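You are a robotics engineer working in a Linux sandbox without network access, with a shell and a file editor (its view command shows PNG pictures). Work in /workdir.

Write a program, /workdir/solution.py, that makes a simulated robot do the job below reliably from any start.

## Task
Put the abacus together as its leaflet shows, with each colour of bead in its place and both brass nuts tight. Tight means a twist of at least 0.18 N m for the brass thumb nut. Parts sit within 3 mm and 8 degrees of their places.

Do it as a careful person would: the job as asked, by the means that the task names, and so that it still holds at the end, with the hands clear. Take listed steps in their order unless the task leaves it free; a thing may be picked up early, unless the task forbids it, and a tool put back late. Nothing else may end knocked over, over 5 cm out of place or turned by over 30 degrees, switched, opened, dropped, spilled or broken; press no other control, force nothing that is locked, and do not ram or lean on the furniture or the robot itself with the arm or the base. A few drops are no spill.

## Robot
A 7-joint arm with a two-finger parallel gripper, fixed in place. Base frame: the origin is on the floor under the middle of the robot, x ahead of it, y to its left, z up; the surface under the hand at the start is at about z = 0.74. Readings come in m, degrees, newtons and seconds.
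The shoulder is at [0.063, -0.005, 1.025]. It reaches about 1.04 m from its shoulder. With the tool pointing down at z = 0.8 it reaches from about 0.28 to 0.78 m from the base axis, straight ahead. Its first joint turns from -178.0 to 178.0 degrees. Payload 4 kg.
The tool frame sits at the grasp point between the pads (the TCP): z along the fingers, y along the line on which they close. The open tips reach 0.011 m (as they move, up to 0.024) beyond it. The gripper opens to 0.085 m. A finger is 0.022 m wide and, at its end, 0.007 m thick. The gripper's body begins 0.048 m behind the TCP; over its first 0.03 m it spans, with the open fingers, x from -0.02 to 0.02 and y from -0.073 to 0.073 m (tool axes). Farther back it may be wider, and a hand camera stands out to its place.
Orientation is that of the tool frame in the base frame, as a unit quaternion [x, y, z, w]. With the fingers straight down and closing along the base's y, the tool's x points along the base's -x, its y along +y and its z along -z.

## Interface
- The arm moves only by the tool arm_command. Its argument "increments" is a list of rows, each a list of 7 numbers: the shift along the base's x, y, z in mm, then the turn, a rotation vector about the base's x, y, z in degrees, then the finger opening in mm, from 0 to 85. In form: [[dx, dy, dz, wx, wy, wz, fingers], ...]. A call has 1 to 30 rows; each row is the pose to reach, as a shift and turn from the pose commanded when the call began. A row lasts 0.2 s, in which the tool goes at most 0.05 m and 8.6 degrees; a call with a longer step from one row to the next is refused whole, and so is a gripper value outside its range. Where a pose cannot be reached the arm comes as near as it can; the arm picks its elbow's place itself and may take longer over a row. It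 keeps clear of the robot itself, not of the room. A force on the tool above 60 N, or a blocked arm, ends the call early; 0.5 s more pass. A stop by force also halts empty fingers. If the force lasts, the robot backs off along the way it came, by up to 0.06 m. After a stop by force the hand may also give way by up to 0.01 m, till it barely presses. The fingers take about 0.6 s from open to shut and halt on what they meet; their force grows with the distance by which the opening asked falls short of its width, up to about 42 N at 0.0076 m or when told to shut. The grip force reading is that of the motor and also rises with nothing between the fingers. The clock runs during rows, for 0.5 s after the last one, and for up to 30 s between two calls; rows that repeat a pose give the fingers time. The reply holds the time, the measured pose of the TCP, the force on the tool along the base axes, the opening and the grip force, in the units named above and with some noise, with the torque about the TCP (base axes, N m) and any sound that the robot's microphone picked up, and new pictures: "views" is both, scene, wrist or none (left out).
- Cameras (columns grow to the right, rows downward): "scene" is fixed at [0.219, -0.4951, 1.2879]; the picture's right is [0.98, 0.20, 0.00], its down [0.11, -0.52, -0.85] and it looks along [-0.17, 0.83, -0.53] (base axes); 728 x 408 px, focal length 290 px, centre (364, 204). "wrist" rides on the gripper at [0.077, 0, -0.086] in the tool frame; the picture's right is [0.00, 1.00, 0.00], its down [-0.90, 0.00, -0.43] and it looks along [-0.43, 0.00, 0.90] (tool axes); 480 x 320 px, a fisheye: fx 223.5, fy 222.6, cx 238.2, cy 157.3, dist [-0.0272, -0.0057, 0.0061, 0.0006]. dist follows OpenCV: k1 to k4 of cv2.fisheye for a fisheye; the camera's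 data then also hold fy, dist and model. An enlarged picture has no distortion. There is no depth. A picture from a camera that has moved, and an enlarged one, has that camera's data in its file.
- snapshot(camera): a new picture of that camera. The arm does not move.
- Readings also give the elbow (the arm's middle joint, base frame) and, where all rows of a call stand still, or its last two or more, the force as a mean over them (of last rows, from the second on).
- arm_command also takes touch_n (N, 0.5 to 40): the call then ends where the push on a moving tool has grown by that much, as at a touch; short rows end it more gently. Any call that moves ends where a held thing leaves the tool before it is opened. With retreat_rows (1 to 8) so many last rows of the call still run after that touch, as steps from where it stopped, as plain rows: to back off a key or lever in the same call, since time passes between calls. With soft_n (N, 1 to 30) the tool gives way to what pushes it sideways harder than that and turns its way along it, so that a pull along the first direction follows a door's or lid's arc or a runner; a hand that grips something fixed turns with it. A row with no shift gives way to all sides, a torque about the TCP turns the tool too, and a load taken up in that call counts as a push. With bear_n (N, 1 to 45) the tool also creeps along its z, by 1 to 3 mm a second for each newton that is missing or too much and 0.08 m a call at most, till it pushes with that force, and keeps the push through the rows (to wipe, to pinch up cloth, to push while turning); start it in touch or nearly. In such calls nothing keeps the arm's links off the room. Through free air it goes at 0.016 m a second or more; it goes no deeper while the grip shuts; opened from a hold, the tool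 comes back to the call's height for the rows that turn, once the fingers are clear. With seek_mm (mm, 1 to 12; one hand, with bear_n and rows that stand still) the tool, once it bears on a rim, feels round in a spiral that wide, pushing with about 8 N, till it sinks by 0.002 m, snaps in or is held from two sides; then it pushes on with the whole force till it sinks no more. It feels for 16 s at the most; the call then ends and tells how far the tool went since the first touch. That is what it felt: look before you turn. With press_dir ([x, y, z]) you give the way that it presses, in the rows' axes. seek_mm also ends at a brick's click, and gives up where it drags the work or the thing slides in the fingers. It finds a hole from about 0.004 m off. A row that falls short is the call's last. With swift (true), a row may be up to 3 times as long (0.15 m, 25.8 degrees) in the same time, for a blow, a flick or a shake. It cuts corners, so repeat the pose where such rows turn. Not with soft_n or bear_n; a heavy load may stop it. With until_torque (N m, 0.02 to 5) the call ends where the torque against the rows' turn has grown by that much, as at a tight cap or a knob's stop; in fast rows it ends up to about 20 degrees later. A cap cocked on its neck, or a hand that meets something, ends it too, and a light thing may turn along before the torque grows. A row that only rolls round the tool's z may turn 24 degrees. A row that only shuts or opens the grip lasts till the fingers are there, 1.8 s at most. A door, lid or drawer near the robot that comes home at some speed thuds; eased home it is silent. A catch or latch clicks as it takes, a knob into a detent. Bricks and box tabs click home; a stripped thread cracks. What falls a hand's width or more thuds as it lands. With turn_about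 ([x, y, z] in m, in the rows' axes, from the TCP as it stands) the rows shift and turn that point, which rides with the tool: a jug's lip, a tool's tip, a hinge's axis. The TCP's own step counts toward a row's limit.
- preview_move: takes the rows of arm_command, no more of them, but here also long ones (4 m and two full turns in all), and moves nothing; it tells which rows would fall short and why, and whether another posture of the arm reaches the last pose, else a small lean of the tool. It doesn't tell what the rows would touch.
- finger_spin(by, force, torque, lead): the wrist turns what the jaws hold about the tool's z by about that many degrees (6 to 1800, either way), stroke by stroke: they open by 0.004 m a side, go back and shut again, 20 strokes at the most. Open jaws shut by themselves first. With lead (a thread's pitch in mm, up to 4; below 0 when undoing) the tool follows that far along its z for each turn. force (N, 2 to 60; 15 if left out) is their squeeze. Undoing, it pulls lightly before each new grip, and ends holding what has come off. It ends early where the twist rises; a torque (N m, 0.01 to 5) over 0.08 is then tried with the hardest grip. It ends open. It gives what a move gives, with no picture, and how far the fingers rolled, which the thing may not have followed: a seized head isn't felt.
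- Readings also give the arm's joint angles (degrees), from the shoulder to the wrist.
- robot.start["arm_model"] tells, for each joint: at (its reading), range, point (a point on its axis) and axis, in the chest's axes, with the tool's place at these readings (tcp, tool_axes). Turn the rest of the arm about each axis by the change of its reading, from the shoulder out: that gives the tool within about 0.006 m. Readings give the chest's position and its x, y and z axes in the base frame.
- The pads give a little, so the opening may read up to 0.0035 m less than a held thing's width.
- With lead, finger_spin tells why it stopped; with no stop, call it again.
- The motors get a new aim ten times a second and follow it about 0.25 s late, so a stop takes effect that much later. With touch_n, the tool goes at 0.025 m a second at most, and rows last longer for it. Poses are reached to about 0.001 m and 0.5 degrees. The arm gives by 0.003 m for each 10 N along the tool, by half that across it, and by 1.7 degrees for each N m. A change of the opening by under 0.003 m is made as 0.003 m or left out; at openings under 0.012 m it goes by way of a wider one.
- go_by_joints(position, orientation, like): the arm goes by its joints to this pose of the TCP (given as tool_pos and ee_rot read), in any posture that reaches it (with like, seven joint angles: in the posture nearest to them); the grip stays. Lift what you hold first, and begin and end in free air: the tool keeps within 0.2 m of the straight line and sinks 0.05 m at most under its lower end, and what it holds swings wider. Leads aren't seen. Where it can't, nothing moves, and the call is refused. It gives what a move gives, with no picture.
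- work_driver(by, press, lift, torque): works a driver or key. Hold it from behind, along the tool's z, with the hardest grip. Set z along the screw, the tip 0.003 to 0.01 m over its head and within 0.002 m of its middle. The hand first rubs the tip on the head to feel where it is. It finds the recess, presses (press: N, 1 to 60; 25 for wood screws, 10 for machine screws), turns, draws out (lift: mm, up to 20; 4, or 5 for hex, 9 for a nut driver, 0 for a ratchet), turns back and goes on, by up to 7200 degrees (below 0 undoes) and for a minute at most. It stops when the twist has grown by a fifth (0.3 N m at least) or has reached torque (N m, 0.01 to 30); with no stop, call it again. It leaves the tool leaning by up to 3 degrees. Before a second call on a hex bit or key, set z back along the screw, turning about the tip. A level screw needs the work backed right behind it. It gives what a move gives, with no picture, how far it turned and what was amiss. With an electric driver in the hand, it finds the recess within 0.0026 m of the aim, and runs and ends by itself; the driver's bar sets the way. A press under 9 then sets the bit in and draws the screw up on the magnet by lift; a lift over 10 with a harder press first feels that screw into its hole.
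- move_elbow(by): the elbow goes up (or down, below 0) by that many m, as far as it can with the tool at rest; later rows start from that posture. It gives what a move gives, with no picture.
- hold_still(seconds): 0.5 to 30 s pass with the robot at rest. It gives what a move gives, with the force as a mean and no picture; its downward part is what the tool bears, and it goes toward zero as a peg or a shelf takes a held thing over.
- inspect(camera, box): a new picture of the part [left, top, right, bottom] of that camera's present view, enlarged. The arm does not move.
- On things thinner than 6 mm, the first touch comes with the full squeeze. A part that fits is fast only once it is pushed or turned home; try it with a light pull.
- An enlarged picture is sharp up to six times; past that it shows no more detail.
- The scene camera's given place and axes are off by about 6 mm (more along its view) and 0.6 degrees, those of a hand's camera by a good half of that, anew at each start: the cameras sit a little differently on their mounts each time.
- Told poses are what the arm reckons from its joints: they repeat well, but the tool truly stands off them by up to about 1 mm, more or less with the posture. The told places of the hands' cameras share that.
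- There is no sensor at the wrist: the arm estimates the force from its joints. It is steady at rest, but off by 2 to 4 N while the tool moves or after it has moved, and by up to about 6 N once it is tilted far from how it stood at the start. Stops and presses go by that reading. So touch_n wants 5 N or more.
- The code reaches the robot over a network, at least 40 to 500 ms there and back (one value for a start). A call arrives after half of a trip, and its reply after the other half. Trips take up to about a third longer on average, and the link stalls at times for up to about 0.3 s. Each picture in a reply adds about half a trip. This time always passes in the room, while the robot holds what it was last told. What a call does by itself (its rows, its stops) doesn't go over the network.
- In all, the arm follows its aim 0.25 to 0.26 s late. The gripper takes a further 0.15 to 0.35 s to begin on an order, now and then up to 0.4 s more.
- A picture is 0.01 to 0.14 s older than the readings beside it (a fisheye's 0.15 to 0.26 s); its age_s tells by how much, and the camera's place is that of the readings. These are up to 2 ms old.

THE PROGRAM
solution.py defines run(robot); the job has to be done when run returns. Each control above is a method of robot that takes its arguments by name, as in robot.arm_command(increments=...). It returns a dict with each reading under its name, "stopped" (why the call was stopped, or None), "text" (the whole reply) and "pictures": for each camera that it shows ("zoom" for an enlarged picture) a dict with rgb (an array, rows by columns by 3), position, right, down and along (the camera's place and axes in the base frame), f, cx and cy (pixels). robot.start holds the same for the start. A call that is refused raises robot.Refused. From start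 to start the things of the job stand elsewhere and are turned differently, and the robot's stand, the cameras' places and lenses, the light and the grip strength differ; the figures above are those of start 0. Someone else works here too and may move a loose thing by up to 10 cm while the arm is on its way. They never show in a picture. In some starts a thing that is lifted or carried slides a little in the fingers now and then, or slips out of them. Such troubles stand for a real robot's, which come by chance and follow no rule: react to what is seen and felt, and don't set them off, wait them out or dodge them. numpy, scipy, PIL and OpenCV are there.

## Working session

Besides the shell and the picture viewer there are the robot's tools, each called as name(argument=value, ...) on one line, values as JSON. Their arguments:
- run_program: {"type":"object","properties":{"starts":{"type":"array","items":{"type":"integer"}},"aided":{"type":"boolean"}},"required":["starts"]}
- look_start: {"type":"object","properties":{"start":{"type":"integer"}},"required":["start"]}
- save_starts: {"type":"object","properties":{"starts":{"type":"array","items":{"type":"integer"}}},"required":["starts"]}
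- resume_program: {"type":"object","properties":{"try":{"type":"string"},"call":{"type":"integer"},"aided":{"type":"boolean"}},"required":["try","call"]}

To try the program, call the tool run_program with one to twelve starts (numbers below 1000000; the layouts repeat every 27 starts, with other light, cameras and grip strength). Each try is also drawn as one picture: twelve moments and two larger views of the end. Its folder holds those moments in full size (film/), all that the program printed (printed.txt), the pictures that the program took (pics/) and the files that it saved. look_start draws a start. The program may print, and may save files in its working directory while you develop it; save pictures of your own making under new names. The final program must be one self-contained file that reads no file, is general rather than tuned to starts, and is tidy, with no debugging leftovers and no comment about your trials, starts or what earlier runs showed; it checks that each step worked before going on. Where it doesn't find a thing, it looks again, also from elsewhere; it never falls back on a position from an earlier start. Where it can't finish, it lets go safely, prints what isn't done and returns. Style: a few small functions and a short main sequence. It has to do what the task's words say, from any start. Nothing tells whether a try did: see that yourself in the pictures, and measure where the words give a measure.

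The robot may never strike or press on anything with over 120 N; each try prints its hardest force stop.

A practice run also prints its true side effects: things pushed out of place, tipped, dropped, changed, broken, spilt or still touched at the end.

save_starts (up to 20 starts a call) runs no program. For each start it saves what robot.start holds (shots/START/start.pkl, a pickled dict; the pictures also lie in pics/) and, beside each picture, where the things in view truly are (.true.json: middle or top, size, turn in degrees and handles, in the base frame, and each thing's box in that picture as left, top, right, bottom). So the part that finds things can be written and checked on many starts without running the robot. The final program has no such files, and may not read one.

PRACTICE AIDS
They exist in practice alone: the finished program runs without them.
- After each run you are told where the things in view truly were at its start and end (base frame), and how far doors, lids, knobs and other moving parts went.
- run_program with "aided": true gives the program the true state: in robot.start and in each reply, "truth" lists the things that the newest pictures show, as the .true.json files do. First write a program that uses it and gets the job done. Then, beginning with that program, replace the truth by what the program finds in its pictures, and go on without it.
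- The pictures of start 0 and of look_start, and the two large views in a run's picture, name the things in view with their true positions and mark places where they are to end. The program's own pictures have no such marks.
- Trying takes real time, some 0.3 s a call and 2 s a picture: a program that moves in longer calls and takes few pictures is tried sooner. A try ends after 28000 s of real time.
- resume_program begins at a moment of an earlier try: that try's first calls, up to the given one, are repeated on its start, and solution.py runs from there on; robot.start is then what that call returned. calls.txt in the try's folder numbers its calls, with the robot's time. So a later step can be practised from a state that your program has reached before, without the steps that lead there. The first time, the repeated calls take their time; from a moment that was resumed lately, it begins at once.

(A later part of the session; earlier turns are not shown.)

run_program(starts=[35,2,3,5,11,13,17,18,19,22,23,33])

```text
start 35: the program ran to its end; ended at 1015 s after 550 calls; force stops 0; side effects: none; picture: runs/023_start35/film.png
truly, at the start (base frame, m): abacus frame middle [0.576, 0.231, 0.854], turned 47.0 degrees; brown bead middle [0.361, 0.288, 0.759], turned 0.0 degrees; yellow bead middle [0.659, 0.143, 0.759], turned -101.0 degrees; brown bead middle [0.584, 0.042, 0.759], turned 39.0 degrees; brown bead middle [0.529, 0.359, 0.759], turned -73.0 degrees; yellow bead middle [0.225, 0.392, 0.759], turned -91.0 degrees; brown bead middle [0.593, 0.105, 0.759], turned -145.0 degrees; brown bead middle [0.551, 0.47, 0.759], turned -34.0 degrees; yellow bead middle [0.785, 0.234, 0.759], turned -151.0 degrees; brown bead middle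 [0.857, 0.006, 0.759], turned -18.0 degrees; brown bead middle [0.366, 0.543, 0.759], turned -12.0 degrees; yellow bead middle [0.61, 0.4, 0.759], turned -98.0 degrees; brown bead middle [0.436, 0.326, 0.759], turned 118.0 degrees; red bead middle [0.654, -0.033, 0.759], turned 159.0 degrees; red bead middle [0.282, 0.476, 0.759], turned 6.0 degrees; red bead middle [0.749, 0.133, 0.759], turned 180.0 degrees
truly, at the end (base frame, m): abacus frame middle [0.576, 0.231, 0.854], turned 47.0 degrees; brown bead middle [0.542, 0.194, 0.83], turned 2.0 degrees; yellow bead middle [0.576, 0.231, 0.79], turned -72.0 degrees; brown bead middle [0.61, 0.267, 0.81], turned 71.0 degrees; brown bead middle [0.61, 0.268, 0.79], turned -55.0 degrees; yellow bead middle [0.577, 0.231, 0.85], turned -98.0 degrees; brown bead middle [0.542, 0.195, 0.79], turned -34.0 degrees; brown bead middle [0.61, 0.268, 0.83], turned -5.0 degrees; yellow bead middle [0.577, 0.231, 0.83], turned -115.0 degrees; brown bead middle [0.542, 0.195, 0.85], turned 23.0 degrees; brown bead middle [0.609, 0.268, 0.85], turned -32.0 degrees; yellow bead middle [0.576, 0.231, 0.81], turned -108.0 degrees; brown bead middle [0.542, 0.195, 0.81], turned 134.0 degrees; red bead middle [0.576, 0.231, 0.906], turned -153.0 degrees; red bead middle [0.61, 0.268, 0.906], turned -8.0 degrees; red bead middle [0.543, 0.194, 0.906], turned -146.0 degrees
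Trying again: the top bar does not lie as it was seen.
Trying again: no top bar is to be seen.
Trying again: no top bar is to be seen.
Trying again: no top bar is to be seen.
Trying again: no top bar is to be seen.
Trying again: no top bar is to be seen.
Trying again: no top bar is to be seen.
Trying again: no top bar is to be seen.
Stopped: a top bar did not get to its place. Not done: top bar, nut, nut

start 2: the program ran to its end; ended at 1233 s after 495 calls; force stops 0; side effects: none; picture: runs/023_start2/film.png
truly, at the start (base frame, m): abacus frame middle [0.549, 0.286, 0.854], turned -45.0 degrees; brown bead middle [0.434, 0.127, 0.759], turned 127.0 degrees; yellow bead middle [0.466, 0.085, 0.759], turned 109.0 degrees; brown bead middle [0.62, -0.088, 0.754], turned 48.0 degrees; brown bead middle [0.38, 0.433, 0.759], turned -31.0 degrees; yellow bead middle [0.342, 0.28, 0.759], turned -74.0 degrees; brown bead middle [0.536, 0.149, 0.759], turned 169.0 degrees; brown bead middle [0.443, 0.224, 0.759], turned 60.0 degrees; yellow bead middle [0.556, 0.044, 0.759], turned -142.0 degrees; brown bead middle [0.666, 0.133, 0.759], turned 35.0 degrees; brown bead middle [0.194, 0.448, 0.759], turned 174.0 degrees; yellow bead middle [0.685, -0.103, 0.759], turned 44.0 degrees; brown bead middle [0.299, 0.525, 0.759], turned 134.0 degrees; red bead middle [0.796, -0.036, 0.75], turned -167.0 degrees; red bead middle [0.37, 0.185, 0.759], turned -150.0 degrees; red bead middle [0.745, 0.078, 0.759], turned 79.0 degrees
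truly, at the end (base frame, m): abacus frame middle [0.549, 0.286, 0.854], turned -45.0 degrees; brown bead middle [0.514, 0.321, 0.81], turned 75.0 degrees; yellow bead middle [0.55, 0.286, 0.81], turned 99.0 degrees; brown bead middle [0.584, 0.251, 0.85], turned -32.0 degrees; brown bead middle [0.585, 0.251, 0.83], turned -133.0 degrees; yellow bead middle [0.55, 0.286, 0.79], turned 179.0 degrees; brown bead middle [0.514, 0.321, 0.79], turned 119.0 degrees; brown bead middle [0.585, 0.251, 0.79], turned 2.0 degrees; yellow bead middle [0.549, 0.287, 0.83], turned 170.0 degrees; brown bead middle [0.585, 0.251, 0.81], turned -15.0 degrees; brown bead middle [0.514, 0.321, 0.85], turned 61.0 degrees; yellow bead middle [0.549, 0.287, 0.85], turned 9.0 degrees; brown bead middle [0.514, 0.321, 0.83], turned 39.0 degrees; red bead middle [0.514, 0.322, 0.906], turned 164.0 degrees; red bead middle [0.585, 0.251, 0.906], turned 135.0 degrees; red bead middle [0.549, 0.287, 0.906], turned 34.0 degrees
Trying again: the nut needs a better grip.
The abacus is together and both nuts are tight.

start 3: the program ran to its end; ended at 1306 s after 468 calls; force stops 0; side effects: none; picture: runs/023_start3/film.png
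truly, at the start (base frame, m): abacus frame middle [0.549, 0.357, 0.854], turned -45.0 degrees; brown bead middle [0.593, 0.431, 0.759], turned -4.0 degrees; yellow bead middle [0.672, 0.24, 0.759], turned 168.0 degrees; brown bead middle [0.55, 0.079, 0.759], turned -51.0 degrees; brown bead middle [0.265, 0.525, 0.759], turned 82.0 degrees; yellow bead middle [0.461, 0.305, 0.759], turned 64.0 degrees; brown bead middle [0.365, 0.264, 0.759], turned -50.0 degrees; brown bead middle [0.326, 0.421, 0.759], turned -93.0 degrees; yellow bead middle [0.65, 0.369, 0.759], turned -69.0 degrees; brown bead middle [0.481, 0.19, 0.759], turned 155.0 degrees; brown bead middle [0.333, 0.583, 0.759], turned -32.0 degrees; yellow bead middle [0.608, 0.194, 0.759], turned 3.0 degrees; brown bead middle [0.393, 0.46, 0.759], turned -30.0 degrees; red bead middle [0.54, 0.223, 0.759], turned -145.0 degrees; red bead middle [0.243, 0.443, 0.759], turned -177.0 degrees; red bead middle [0.754, 0.174, 0.759], turned 14.0 degrees
truly, at the end (base frame, m): abacus frame middle [0.549, 0.357, 0.854], turned -45.0 degrees; brown bead middle [0.585, 0.321, 0.79], turned -80.0 degrees; yellow bead middle [0.549, 0.357, 0.83], turned 122.0 degrees; brown bead middle [0.514, 0.392, 0.83], turned -116.0 degrees; brown bead middle [0.514, 0.392, 0.85], turned -36.0 degrees; yellow bead middle [0.55, 0.357, 0.81], turned -45.0 degrees; brown bead middle [0.514, 0.392, 0.81], turned -142.0 degrees; brown bead middle [0.585, 0.321, 0.83], turned 165.0 degrees; yellow bead middle [0.549, 0.357, 0.79], turned -132.0 degrees; brown bead middle [0.514, 0.392, 0.79], turned 104.0 degrees; brown bead middle [0.584, 0.322, 0.85], turned -144.0 degrees; yellow bead middle [0.549, 0.357, 0.85],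 turned 12.0 degrees; brown bead middle [0.584, 0.321, 0.81], turned -179.0 degrees; red bead middle [0.584, 0.321, 0.906], turned 169.0 degrees; red bead middle [0.514, 0.392, 0.906], turned 78.0 degrees; red bead middle [0.55, 0.357, 0.906], turned -46.0 degrees
The abacus is together and both nuts are tight.

start 5: the program ran to its end; ended at 1307 s after 476 calls; force stops 0; side effects: none; picture: runs/023_start5/film.png
truly, at the start (base frame, m): abacus frame middle [0.549, 0.357, 0.854], turned -45.0 degrees; brown bead middle [0.362, 0.379, 0.759], turned -123.0 degrees; yellow bead middle [0.675, -0.042, 0.759], turned 64.0 degrees; brown bead middle [0.636, 0.161, 0.759], turned 95.0 degrees; brown bead middle [0.582, 0.426, 0.759], turned -140.0 degrees; yellow bead middle [0.247, 0.556, 0.759], turned -95.0 degrees; brown bead middle [0.808, 0.149, 0.759], turned 35.0 degrees; brown bead middle [0.438, 0.614, 0.759], turned -151.0 degrees; yellow bead middle [0.742, 0.197, 0.759], turned 162.0 degrees; brown bead middle [0.59, 0.037, 0.759], turned -73.0 degrees; brown bead middle [0.353, 0.502, 0.759], turned 12.0 degrees; yellow bead middle [0.384, 0.274, 0.759], turned 153.0 degrees; brown bead middle [0.442, 0.322, 0.759], turned -31.0 degrees; red bead middle [0.474, 0.26, 0.759], turned 151.0 degrees; red bead middle [0.203, 0.491, 0.759], turned -104.0 degrees; red bead middle [0.712, 0.292, 0.759], turned -79.0 degrees
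truly, at the end (base frame, m): abacus frame middle [0.549, 0.357, 0.854], turned -45.0 degrees; brown bead middle [0.585, 0.322, 0.81], turned 124.0 degrees; yellow bead middle [0.55, 0.357, 0.85], turned 18.0 degrees; brown bead middle [0.514, 0.393, 0.81], turned 23.0 degrees; brown bead middle [0.584, 0.322, 0.79], turned 125.0 degrees; yellow bead middle [0.549, 0.358, 0.83], turned 149.0 degrees; brown bead middle [0.514, 0.392, 0.85], turned -38.0 degrees; brown bead middle [0.514, 0.393, 0.83], turned 53.0 degrees; yellow bead middle [0.549, 0.357, 0.81], turned 102.0 degrees; brown bead middle [0.585, 0.322, 0.85], turned -120.0 degrees; brown bead middle [0.584, 0.321, 0.83], turned -102.0 degrees; yellow bead middle [0.549, 0.357, 0.79], turned 57.0 degrees; brown bead middle [0.514, 0.393, 0.79], turned -57.0 degrees; red bead middle [0.585, 0.323, 0.906], turned 105.0 degrees; red bead middle [0.514, 0.393, 0.906], turned 137.0 degrees; red bead middle [0.549, 0.357, 0.906], turned -153.0 degrees
The abacus is together and both nuts are tight.

start 11: the program ran to its end; ended at 1257 s after 502 calls; force stops 0; side effects: none; picture: runs/023_start11/film.png
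truly, at the start (base frame, m): abacus frame middle [0.585, 0.18, 0.854], turned -45.0 degrees; brown bead middle [0.529, 0.059, 0.759], turned -51.0 degrees; yellow bead middle [0.719, -0.166, 0.759], turned 172.0 degrees; brown bead middle [0.505, -0.022, 0.759], turned -61.0 degrees; brown bead middle [0.359, 0.133, 0.759], turned 90.0 degrees; yellow bead middle [0.385, 0.32, 0.759], turned -166.0 degrees; brown bead middle [0.584, -0.048, 0.759], turned -40.0 degrees; brown bead middle [0.352, 0.443, 0.759], turned -143.0 degrees; yellow bead middle [0.838, -0.082, 0.759], turned -99.0 degrees; brown bead middle [0.709, -0.067, 0.759], turned 31.0 degrees; brown bead middle [0.282, 0.4, 0.759], turned 76.0 degrees; yellow bead middle [0.719, 0.046, 0.759], turned 145.0 degrees; brown bead middle [0.428, 0.068, 0.759], turned 93.0 degrees; red bead middle [0.761, -0.112, 0.759], turned -109.0 degrees; red bead middle [0.19, 0.286, 0.759], turned -91.0 degrees; red bead middle [0.669, 0.208, 0.759], turned 46.0 degrees
truly, at the end (base frame, m): abacus frame middle [0.585, 0.18, 0.854], turned -45.0 degrees; brown bead middle [0.62, 0.145, 0.79], turned -100.0 degrees; yellow bead middle [0.585, 0.18, 0.85], turned 110.0 degrees; brown bead middle [0.619, 0.145, 0.81], turned -105.0 degrees; brown bead middle [0.62, 0.145, 0.83], turned 7.0 degrees; yellow bead middle [0.584, 0.18, 0.81], turned 93.0 degrees; brown bead middle [0.55, 0.216, 0.81], turned -77.0 degrees; brown bead middle [0.62, 0.145, 0.85], turned 114.0 degrees; yellow bead middle [0.584, 0.18, 0.83], turned -145.0 degrees; brown bead middle [0.549, 0.215, 0.83], turned 6.0 degrees; brown bead middle [0.549, 0.216, 0.85], turned -34.0 degrees; yellow bead middle [0.584, 0.181, 0.79], turned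 79.0 degrees; brown bead middle [0.549, 0.216, 0.79], turned 36.0 degrees; red bead middle [0.585, 0.18, 0.906], turned -140.0 degrees; red bead middle [0.55, 0.215, 0.906], turned 167.0 degrees; red bead middle [0.62, 0.144, 0.906], turned -12.0 degrees
Trying again: the brown bead does not lie as it was seen.
Trying again: the nut needs a better grip.
Trying again: the nut needs a better grip.
The abacus is together and both nuts are tight.

start 13: the program ran to its end; ended at 1341 s after 482 calls; force stops 0; side effects: none; picture: runs/023_start13/film.png
truly, at the start (base frame, m): abacus frame middle [0.549, 0.286, 0.854], turned -45.0 degrees; brown bead middle [0.401, 0.161, 0.759], turned -3.0 degrees; yellow bead middle [0.716, 0.101, 0.759], turned 31.0 degrees; brown bead middle [0.342, 0.222, 0.759], turned 160.0 degrees; brown bead middle [0.447, 0.569, 0.759], turned -114.0 degrees; yellow bead middle [0.286, 0.431, 0.759], turned 65.0 degrees; brown bead middle [0.576, 0.125, 0.759], turned -135.0 degrees; brown bead middle [0.231, 0.325, 0.759], turned 30.0 degrees; yellow bead middle [0.469, 0.233, 0.759], turned 147.0 degrees; brown bead middle [0.609, -0.042, 0.759], turned 16.0 degrees; brown bead middle [0.216, 0.484, 0.759], turned -37.0 degrees; yellow bead middle [0.684, 0.152, 0.759], turned 145.0 degrees; brown bead middle [0.55, 0.396, 0.759], turned 71.0 degrees; red bead middle [0.657, 0.282, 0.759], turned 152.0 degrees; red bead middle [0.294, 0.546, 0.759], turned 6.0 degrees; red bead middle [0.861, 0.163, 0.759], turned -118.0 degrees
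truly, at the end (base frame, m): abacus frame middle [0.55, 0.287, 0.854], turned -45.0 degrees; brown bead middle [0.585, 0.252, 0.81], turned -87.0 degrees; yellow bead middle [0.549, 0.286, 0.85], turned -23.0 degrees; brown bead middle [0.515, 0.322, 0.81], turned 72.0 degrees; brown bead middle [0.585, 0.251, 0.83], turned 158.0 degrees; yellow bead middle [0.549, 0.287, 0.83], turned -35.0 degrees; brown bead middle [0.515, 0.322, 0.79], turned 178.0 degrees; brown bead middle [0.514, 0.323, 0.83], turned -82.0 degrees; yellow bead middle [0.55, 0.287, 0.79], turned 101.0 degrees; brown bead middle [0.585, 0.252, 0.85], turned -38.0 degrees; brown bead middle [0.515, 0.323, 0.85], turned -157.0 degrees; yellow bead middle [0.549, 0.287, 0.81], turned 124.0 degrees; brown bead middle [0.585, 0.251, 0.79], turned -30.0 degrees; red bead middle [0.584, 0.252, 0.906], turned 47.0 degrees; red bead middle [0.514, 0.322, 0.906], turned -101.0 degrees; red bead middle [0.549, 0.287, 0.906], turned 151.0 degrees
Trying again: a place is out of reach.
The abacus is together and both nuts are tight.

start 17: the program ran to its end; ended at 1305 s after 513 calls; force stops 0; side effects: none; picture: runs/023_start17/film.png
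truly, at the start (base frame, m): abacus frame middle [0.514, 0.392, 0.854], turned -45.0 degrees; brown bead middle [0.121, 0.519, 0.759], turned 176.0 degrees; yellow bead middle [0.703, 0.169, 0.759], turned 53.0 degrees; brown bead middle [0.566, 0.463, 0.759], turned 22.0 degrees; brown bead middle [0.428, 0.303, 0.759], turned 98.0 degrees; yellow bead middle [0.308, 0.403, 0.759], turned 51.0 degrees; brown bead middle [0.732, 0.075, 0.759], turned 94.0 degrees; brown bead middle [0.297, 0.605, 0.759], turned 24.0 degrees; yellow bead middle [0.596, 0.206, 0.759], turned -161.0 degrees; brown bead middle [0.682, -0.004, 0.751], turned -100.0 degrees; brown bead middle [0.37, 0.722, 0.759], turned -51.0 degrees; yellow bead middle [0.409, 0.214, 0.759], turned -129.0 degrees; brown bead middle [0.367, 0.564, 0.759], turned 151.0 degrees; red bead middle [0.595, 0.099, 0.759], turned -141.0 degrees; red bead middle [0.336, 0.289, 0.759], turned -171.0 degrees; red bead middle [0.799, 0.106, 0.75], turned -57.0 degrees
truly, at the end (base frame, m): abacus frame middle [0.514, 0.393, 0.854], turned -45.0 degrees; brown bead middle [0.479, 0.428, 0.83], turned -142.0 degrees; yellow bead middle [0.514, 0.393, 0.85], turned -14.0 degrees; brown bead middle [0.549, 0.358, 0.79], turned -26.0 degrees; brown bead middle [0.479, 0.428, 0.79], turned -154.0 degrees; yellow bead middle [0.514, 0.393, 0.83], turned -69.0 degrees; brown bead middle [0.55, 0.358, 0.83], turned 52.0 degrees; brown bead middle [0.479, 0.429, 0.81], turned 71.0 degrees; yellow bead middle [0.515, 0.393, 0.79], turned 146.0 degrees; brown bead middle [0.549, 0.357, 0.85], turned -104.0 degrees; brown bead middle [0.479, 0.428, 0.85], turned 36.0 degrees; yellow bead middle [0.515, 0.393, 0.81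], turned 159.0 degrees; brown bead middle [0.55, 0.357, 0.81], turned 48.0 degrees; red bead middle [0.514, 0.393, 0.906], turned 159.0 degrees; red bead middle [0.549, 0.358, 0.906], turned 100.0 degrees; red bead middle [0.478, 0.428, 0.906], turned 108.0 degrees
Trying again: the fingers did not get around the brown bead.
Trying again: the fingers did not get around the red bead.
The abacus is together and both nuts are tight.

start 18: the program ran to its end; ended at 1304 s after 473 calls; force stops 0; side effects: none; picture: runs/023_start18/film.png
truly, at the start (base frame, m): abacus frame middle [0.625, 0.205, 0.854], turned -45.0 degrees; brown bead middle [0.384, 0.17, 0.759], turned 97.0 degrees; yellow bead middle [0.716, -0.151, 0.759], turned -64.0 degrees; brown bead middle [0.803, 0.035, 0.759], turned -82.0 degrees; brown bead middle [0.325, 0.391, 0.759], turned -31.0 degrees; yellow bead middle [0.337, 0.312, 0.759], turned 46.0 degrees; brown bead middle [0.641, 0.038, 0.759], turned -160.0 degrees; brown bead middle [0.503, 0.129, 0.759], turned 122.0 degrees; yellow bead middle [0.722, -0.053, 0.759], turned 49.0 degrees; brown bead middle [0.845, -0.1, 0.759], turned 83.0 degrees; brown bead middle [0.419, 0.422, 0.759], turned 23.0 degrees; yellow bead middle [0.781, 0.159, 0.759], turned -39.0 degrees; brown bead middle [0.365, 0.249, 0.759], turned -142.0 degrees; red bead middle [0.672, -0.115, 0.759], turned 41.0 degrees; red bead middle [0.256, 0.362, 0.759], turned -131.0 degrees; red bead middle [0.695, 0.253, 0.759], turned -161.0 degrees
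truly, at the end (base frame, m): abacus frame middle [0.625, 0.205, 0.854], turned -45.0 degrees; brown bead middle [0.66, 0.169, 0.81], turned 3.0 degrees; yellow bead middle [0.625, 0.205, 0.85], turned -78.0 degrees; brown bead middle [0.59, 0.241, 0.81], turned -132.0 degrees; brown bead middle [0.661, 0.17, 0.85], turned -137.0 degrees; yellow bead middle [0.625, 0.205, 0.83], turned -29.0 degrees; brown bead middle [0.59, 0.241, 0.79], turned 151.0 degrees; brown bead middle [0.66, 0.17, 0.79], turned 63.0 degrees; yellow bead middle [0.625, 0.205, 0.81], turned -10.0 degrees; brown bead middle [0.59, 0.241, 0.85], turned 53.0 degrees; brown bead middle [0.59, 0.241, 0.83], turned -68.0 degrees; yellow bead middle [0.625, 0.205, 0.79], turned -72.0 degrees; brown bead middle [0.661, 0.17, 0.83], turned 99.0 degrees; red bead middle [0.625, 0.205, 0.906], turned 11.0 degrees; red bead middle [0.59, 0.241, 0.906], turned 124.0 degrees; red bead middle [0.66, 0.17, 0.906], turned 139.0 degrees
The abacus is together and both nuts are tight.

start 19: the program ran to its end; ended at 1161 s after 482 calls; force stops 0; side effects: none; picture: runs/023_start19/film.png
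truly, at the start (base frame, m): abacus frame middle [0.514, 0.322, 0.854], turned -45.0 degrees; brown bead middle [0.299, 0.255, 0.759], turned 135.0 degrees; yellow bead middle [0.653, -0.093, 0.753], turned -52.0 degrees; brown bead middle [0.496, 0.055, 0.759], turned 100.0 degrees; brown bead middle [0.279, 0.388, 0.759], turned -136.0 degrees; yellow bead middle [0.224, 0.327, 0.759], turned 10.0 degrees; brown bead middle [0.739, 0.065, 0.759], turned -42.0 degrees; brown bead middle [0.367, 0.322, 0.759], turned 141.0 degrees; yellow bead middle [0.583, 0.029, 0.759], turned -30.0 degrees; brown bead middle [0.663, 0.103, 0.759], turned 5.0 degrees; brown bead middle [0.303, 0.507, 0.759], turned -63.0 degrees; yellow bead middle [0.62, 0.194, 0.759], turned -131.0 degrees; brown bead middle [0.164, 0.436, 0.759], turned 35.0 degrees; red bead middle [0.418, 0.273, 0.759], turned -8.0 degrees; red bead middle [0.33, 0.64, 0.759], turned -12.0 degrees; red bead middle [0.581, 0.139, 0.759], turned 149.0 degrees
truly, at the end (base frame, m): abacus frame middle [0.514, 0.322, 0.854], turned -45.0 degrees; brown bead middle [0.479, 0.357, 0.79], turned 48.0 degrees; yellow bead middle [0.513, 0.322, 0.85], turned -61.0 degrees; brown bead middle [0.549, 0.287, 0.83], turned 41.0 degrees; brown bead middle [0.549, 0.287, 0.81], turned 124.0 degrees; yellow bead middle [0.513, 0.322, 0.81], turned -105.0 degrees; brown bead middle [0.549, 0.286, 0.85], turned -78.0 degrees; brown bead middle [0.549, 0.287, 0.79], turned 13.0 degrees; yellow bead middle [0.513, 0.322, 0.83], turned -85.0 degrees; brown bead middle [0.479, 0.357, 0.81], turned -56.0 degrees; brown bead middle [0.479, 0.357, 0.83], turned -166.0 degrees; yellow bead middle [0.513, 0.322, 0.79],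 turned -169.0 degrees; brown bead middle [0.478, 0.357, 0.85], turned -81.0 degrees; red bead middle [0.549, 0.286, 0.906], turned -37.0 degrees; red bead middle [0.479, 0.357, 0.906], turned -130.0 degrees; red bead middle [0.514, 0.321, 0.906], turned 92.0 degrees
Trying again: the red bead does not lie as it was seen.
The abacus is together and both nuts are tight.

start 22: the program ran to its end; ended at 1443 s after 498 calls; force stops 0; side effects: none; picture: runs/023_start22/film.png
truly, at the start (base frame, m): abacus frame middle [0.514, 0.322, 0.854], turned -45.0 degrees; brown bead middle [0.253, 0.307, 0.759], turned -6.0 degrees; yellow bead middle [0.579, 0.086, 0.759], turned 73.0 degrees; brown bead middle [0.5, 0.15, 0.759], turned -156.0 degrees; brown bead middle [0.27, 0.546, 0.759], turned -67.0 degrees; yellow bead middle [0.375, 0.154, 0.753], turned -93.0 degrees; brown bead middle [0.804, 0.206, 0.759], turned -51.0 degrees; brown bead middle [0.468, 0.481, 0.759], turned 109.0 degrees; yellow bead middle [0.759, 0.072, 0.759], turned 96.0 degrees; brown bead middle [0.453, 0.108, 0.759], turned -49.0 degrees; brown bead middle [0.22, 0.509, 0.759], turned 108.0 degrees; yellow bead middle [0.639, 0.228, 0.759], turned 56.0 degrees; brown bead middle [0.542, 0.418, 0.759], turned -37.0 degrees; red bead middle [0.546, 0.008, 0.759], turned -150.0 degrees; red bead middle [0.189, 0.373, 0.759], turned -87.0 degrees; red bead middle [0.675, -0.021, 0.759], turned 86.0 degrees
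truly, at the end (base frame, m): abacus frame middle [0.515, 0.322, 0.854], turned -45.0 degrees; brown bead middle [0.55, 0.287, 0.83], turned -109.0 degrees; yellow bead middle [0.515, 0.322, 0.83], turned 17.0 degrees; brown bead middle [0.551, 0.287, 0.81], turned 107.0 degrees; brown bead middle [0.55, 0.287, 0.85], turned -167.0 degrees; yellow bead middle [0.514, 0.323, 0.81], turned -28.0 degrees; brown bead middle [0.48, 0.358, 0.83], turned -144.0 degrees; brown bead middle [0.48, 0.358, 0.79], turned 8.0 degrees; yellow bead middle [0.515, 0.322, 0.85], turned 57.0 degrees; brown bead middle [0.48, 0.358, 0.81], turned -51.0 degrees; brown bead middle [0.48, 0.358, 0.85], turned -13.0 degrees; yellow bead middle [0.515, 0.322, 0.79], turned 28.0 degrees; brown bead middle [0.55, 0.287, 0.79], turned -107.0 degrees; red bead middle [0.55, 0.287, 0.906], turned 164.0 degrees; red bead middle [0.515, 0.322, 0.906], turned 150.0 degrees; red bead middle [0.479, 0.358, 0.906], turned 39.0 degrees
Trying again: the brown bead does not lie as it was seen.
The abacus is together and both nuts are tight.

start 23: the program ran to its end; ended at 1351 s after 478 calls; force stops 0; side effects: none; picture: runs/023_start23/film.png
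truly, at the start (base frame, m): abacus frame middle [0.549, 0.286, 0.854], turned -45.0 degrees; brown bead middle [0.286, 0.337, 0.759], turned 101.0 degrees; yellow bead middle [0.663, -0.095, 0.759], turned 30.0 degrees; brown bead middle [0.578, 0.046, 0.759], turned -151.0 degrees; brown bead middle [0.392, 0.257, 0.759], turned -76.0 degrees; yellow bead middle [0.164, 0.434, 0.759], turned -165.0 degrees; brown bead middle [0.413, 0.134, 0.759], turned 80.0 degrees; brown bead middle [0.455, 0.223, 0.759], turned -159.0 degrees; yellow bead middle [0.604, 0.093, 0.759], turned -47.0 degrees; brown bead middle [0.678, 0.028, 0.759], turned 45.0 degrees; brown bead middle [0.392, 0.406, 0.759], turned -178.0 degrees; yellow bead middle [0.65, 0.153, 0.759], turned -37.0 degrees; brown bead middle [0.45, 0.57, 0.759], turned 91.0 degrees; red bead middle [0.631, -0.007, 0.759], turned -141.0 degrees; red bead middle [0.333, 0.506, 0.759], turned 71.0 degrees; red bead middle [0.771, 0.047, 0.759], turned -131.0 degrees
truly, at the end (base frame, m): abacus frame middle [0.549, 0.286, 0.854], turned -45.0 degrees; brown bead middle [0.514, 0.322, 0.83], turned -9.0 degrees; yellow bead middle [0.549, 0.286, 0.83], turned -2.0 degrees; brown bead middle [0.585, 0.251, 0.83], turned 179.0 degrees; brown bead middle [0.514, 0.322, 0.79], turned -135.0 degrees; yellow bead middle [0.549, 0.286, 0.85], turned 80.0 degrees; brown bead middle [0.513, 0.321, 0.81], turned 15.0 degrees; brown bead middle [0.584, 0.251, 0.79], turned 160.0 degrees; yellow bead middle [0.549, 0.286, 0.81], turned -144.0 degrees; brown bead middle [0.584, 0.25, 0.85], turned -7.0 degrees; brown bead middle [0.584, 0.25, 0.81], turned 99.0 degrees; yellow bead middle [0.55, 0.286, 0.79],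 turned -66.0 degrees; brown bead middle [0.513, 0.321, 0.85], turned 2.0 degrees; red bead middle [0.584, 0.251, 0.906], turned 172.0 degrees; red bead middle [0.549, 0.286, 0.906], turned -94.0 degrees; red bead middle [0.514, 0.322, 0.906], turned -174.0 degrees
The abacus is together and both nuts are tight.

start 33: the program ran to its end; ended at 1375 s after 474 calls; force stops 0; side effects: none; picture: runs/023_start33/film.png
truly, at the start (base frame, m): abacus frame middle [0.479, 0.286, 0.854], turned -45.0 degrees; brown bead middle [0.233, 0.256, 0.759], turned 171.0 degrees; yellow bead middle [0.435, 0.2, 0.759], turned 131.0 degrees; brown bead middle [0.615, -0.131, 0.754], turned 75.0 degrees; brown bead middle [0.342, 0.281, 0.759], turned 89.0 degrees; yellow bead middle [0.319, 0.16, 0.759], turned -80.0 degrees; brown bead middle [0.423, 0.107, 0.759], turned -41.0 degrees; brown bead middle [0.224, 0.542, 0.759], turned 132.0 degrees; yellow bead middle [0.606, 0.179, 0.759], turned -4.0 degrees; brown bead middle [0.776, 0.076, 0.759], turned -141.0 degrees; brown bead middle [0.156, 0.49, 0.759], turned 42.0 degrees; yellow bead middle [0.712, 0.022, 0.759], turned 128.0 degrees; brown bead middle [0.329, 0.626, 0.759], turned -100.0 degrees; red bead middle [0.558, -0.025, 0.759], turned -84.0 degrees; red bead middle [0.077, 0.411, 0.759], turned -131.0 degrees; red bead middle [0.495, 0.042, 0.759], turned 44.0 degrees
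truly, at the end (base frame, m): abacus frame middle [0.477, 0.285, 0.854], turned -46.0 degrees; brown bead middle [0.511, 0.249, 0.81], turned 46.0 degrees; yellow bead middle [0.477, 0.285, 0.79], turned 103.0 degrees; brown bead middle [0.442, 0.321, 0.85], turned 81.0 degrees; brown bead middle [0.511, 0.249, 0.79], turned 41.0 degrees; yellow bead middle [0.477, 0.285, 0.83], turned -135.0 degrees; brown bead middle [0.442, 0.321, 0.79], turned -102.0 degrees; brown bead middle [0.442, 0.321, 0.81], turned 9.0 degrees; yellow bead middle [0.477, 0.285, 0.81], turned -54.0 degrees; brown bead middle [0.511, 0.248, 0.83], turned 172.0 degrees; brown bead middle [0.511, 0.248, 0.85], turned -80.0 degrees; yellow bead middle [0.477, 0.285, 0.85], turned 80.0 degrees; brown bead middle [0.442, 0.321, 0.83], turned 168.0 degrees; red bead middle [0.477, 0.285, 0.906], turned -126.0 degrees; red bead middle [0.442, 0.321, 0.906], turned 94.0 degrees; red bead middle [0.511, 0.249, 0.906], turned -2.0 degrees
The abacus is together and both nuts are tight.
```

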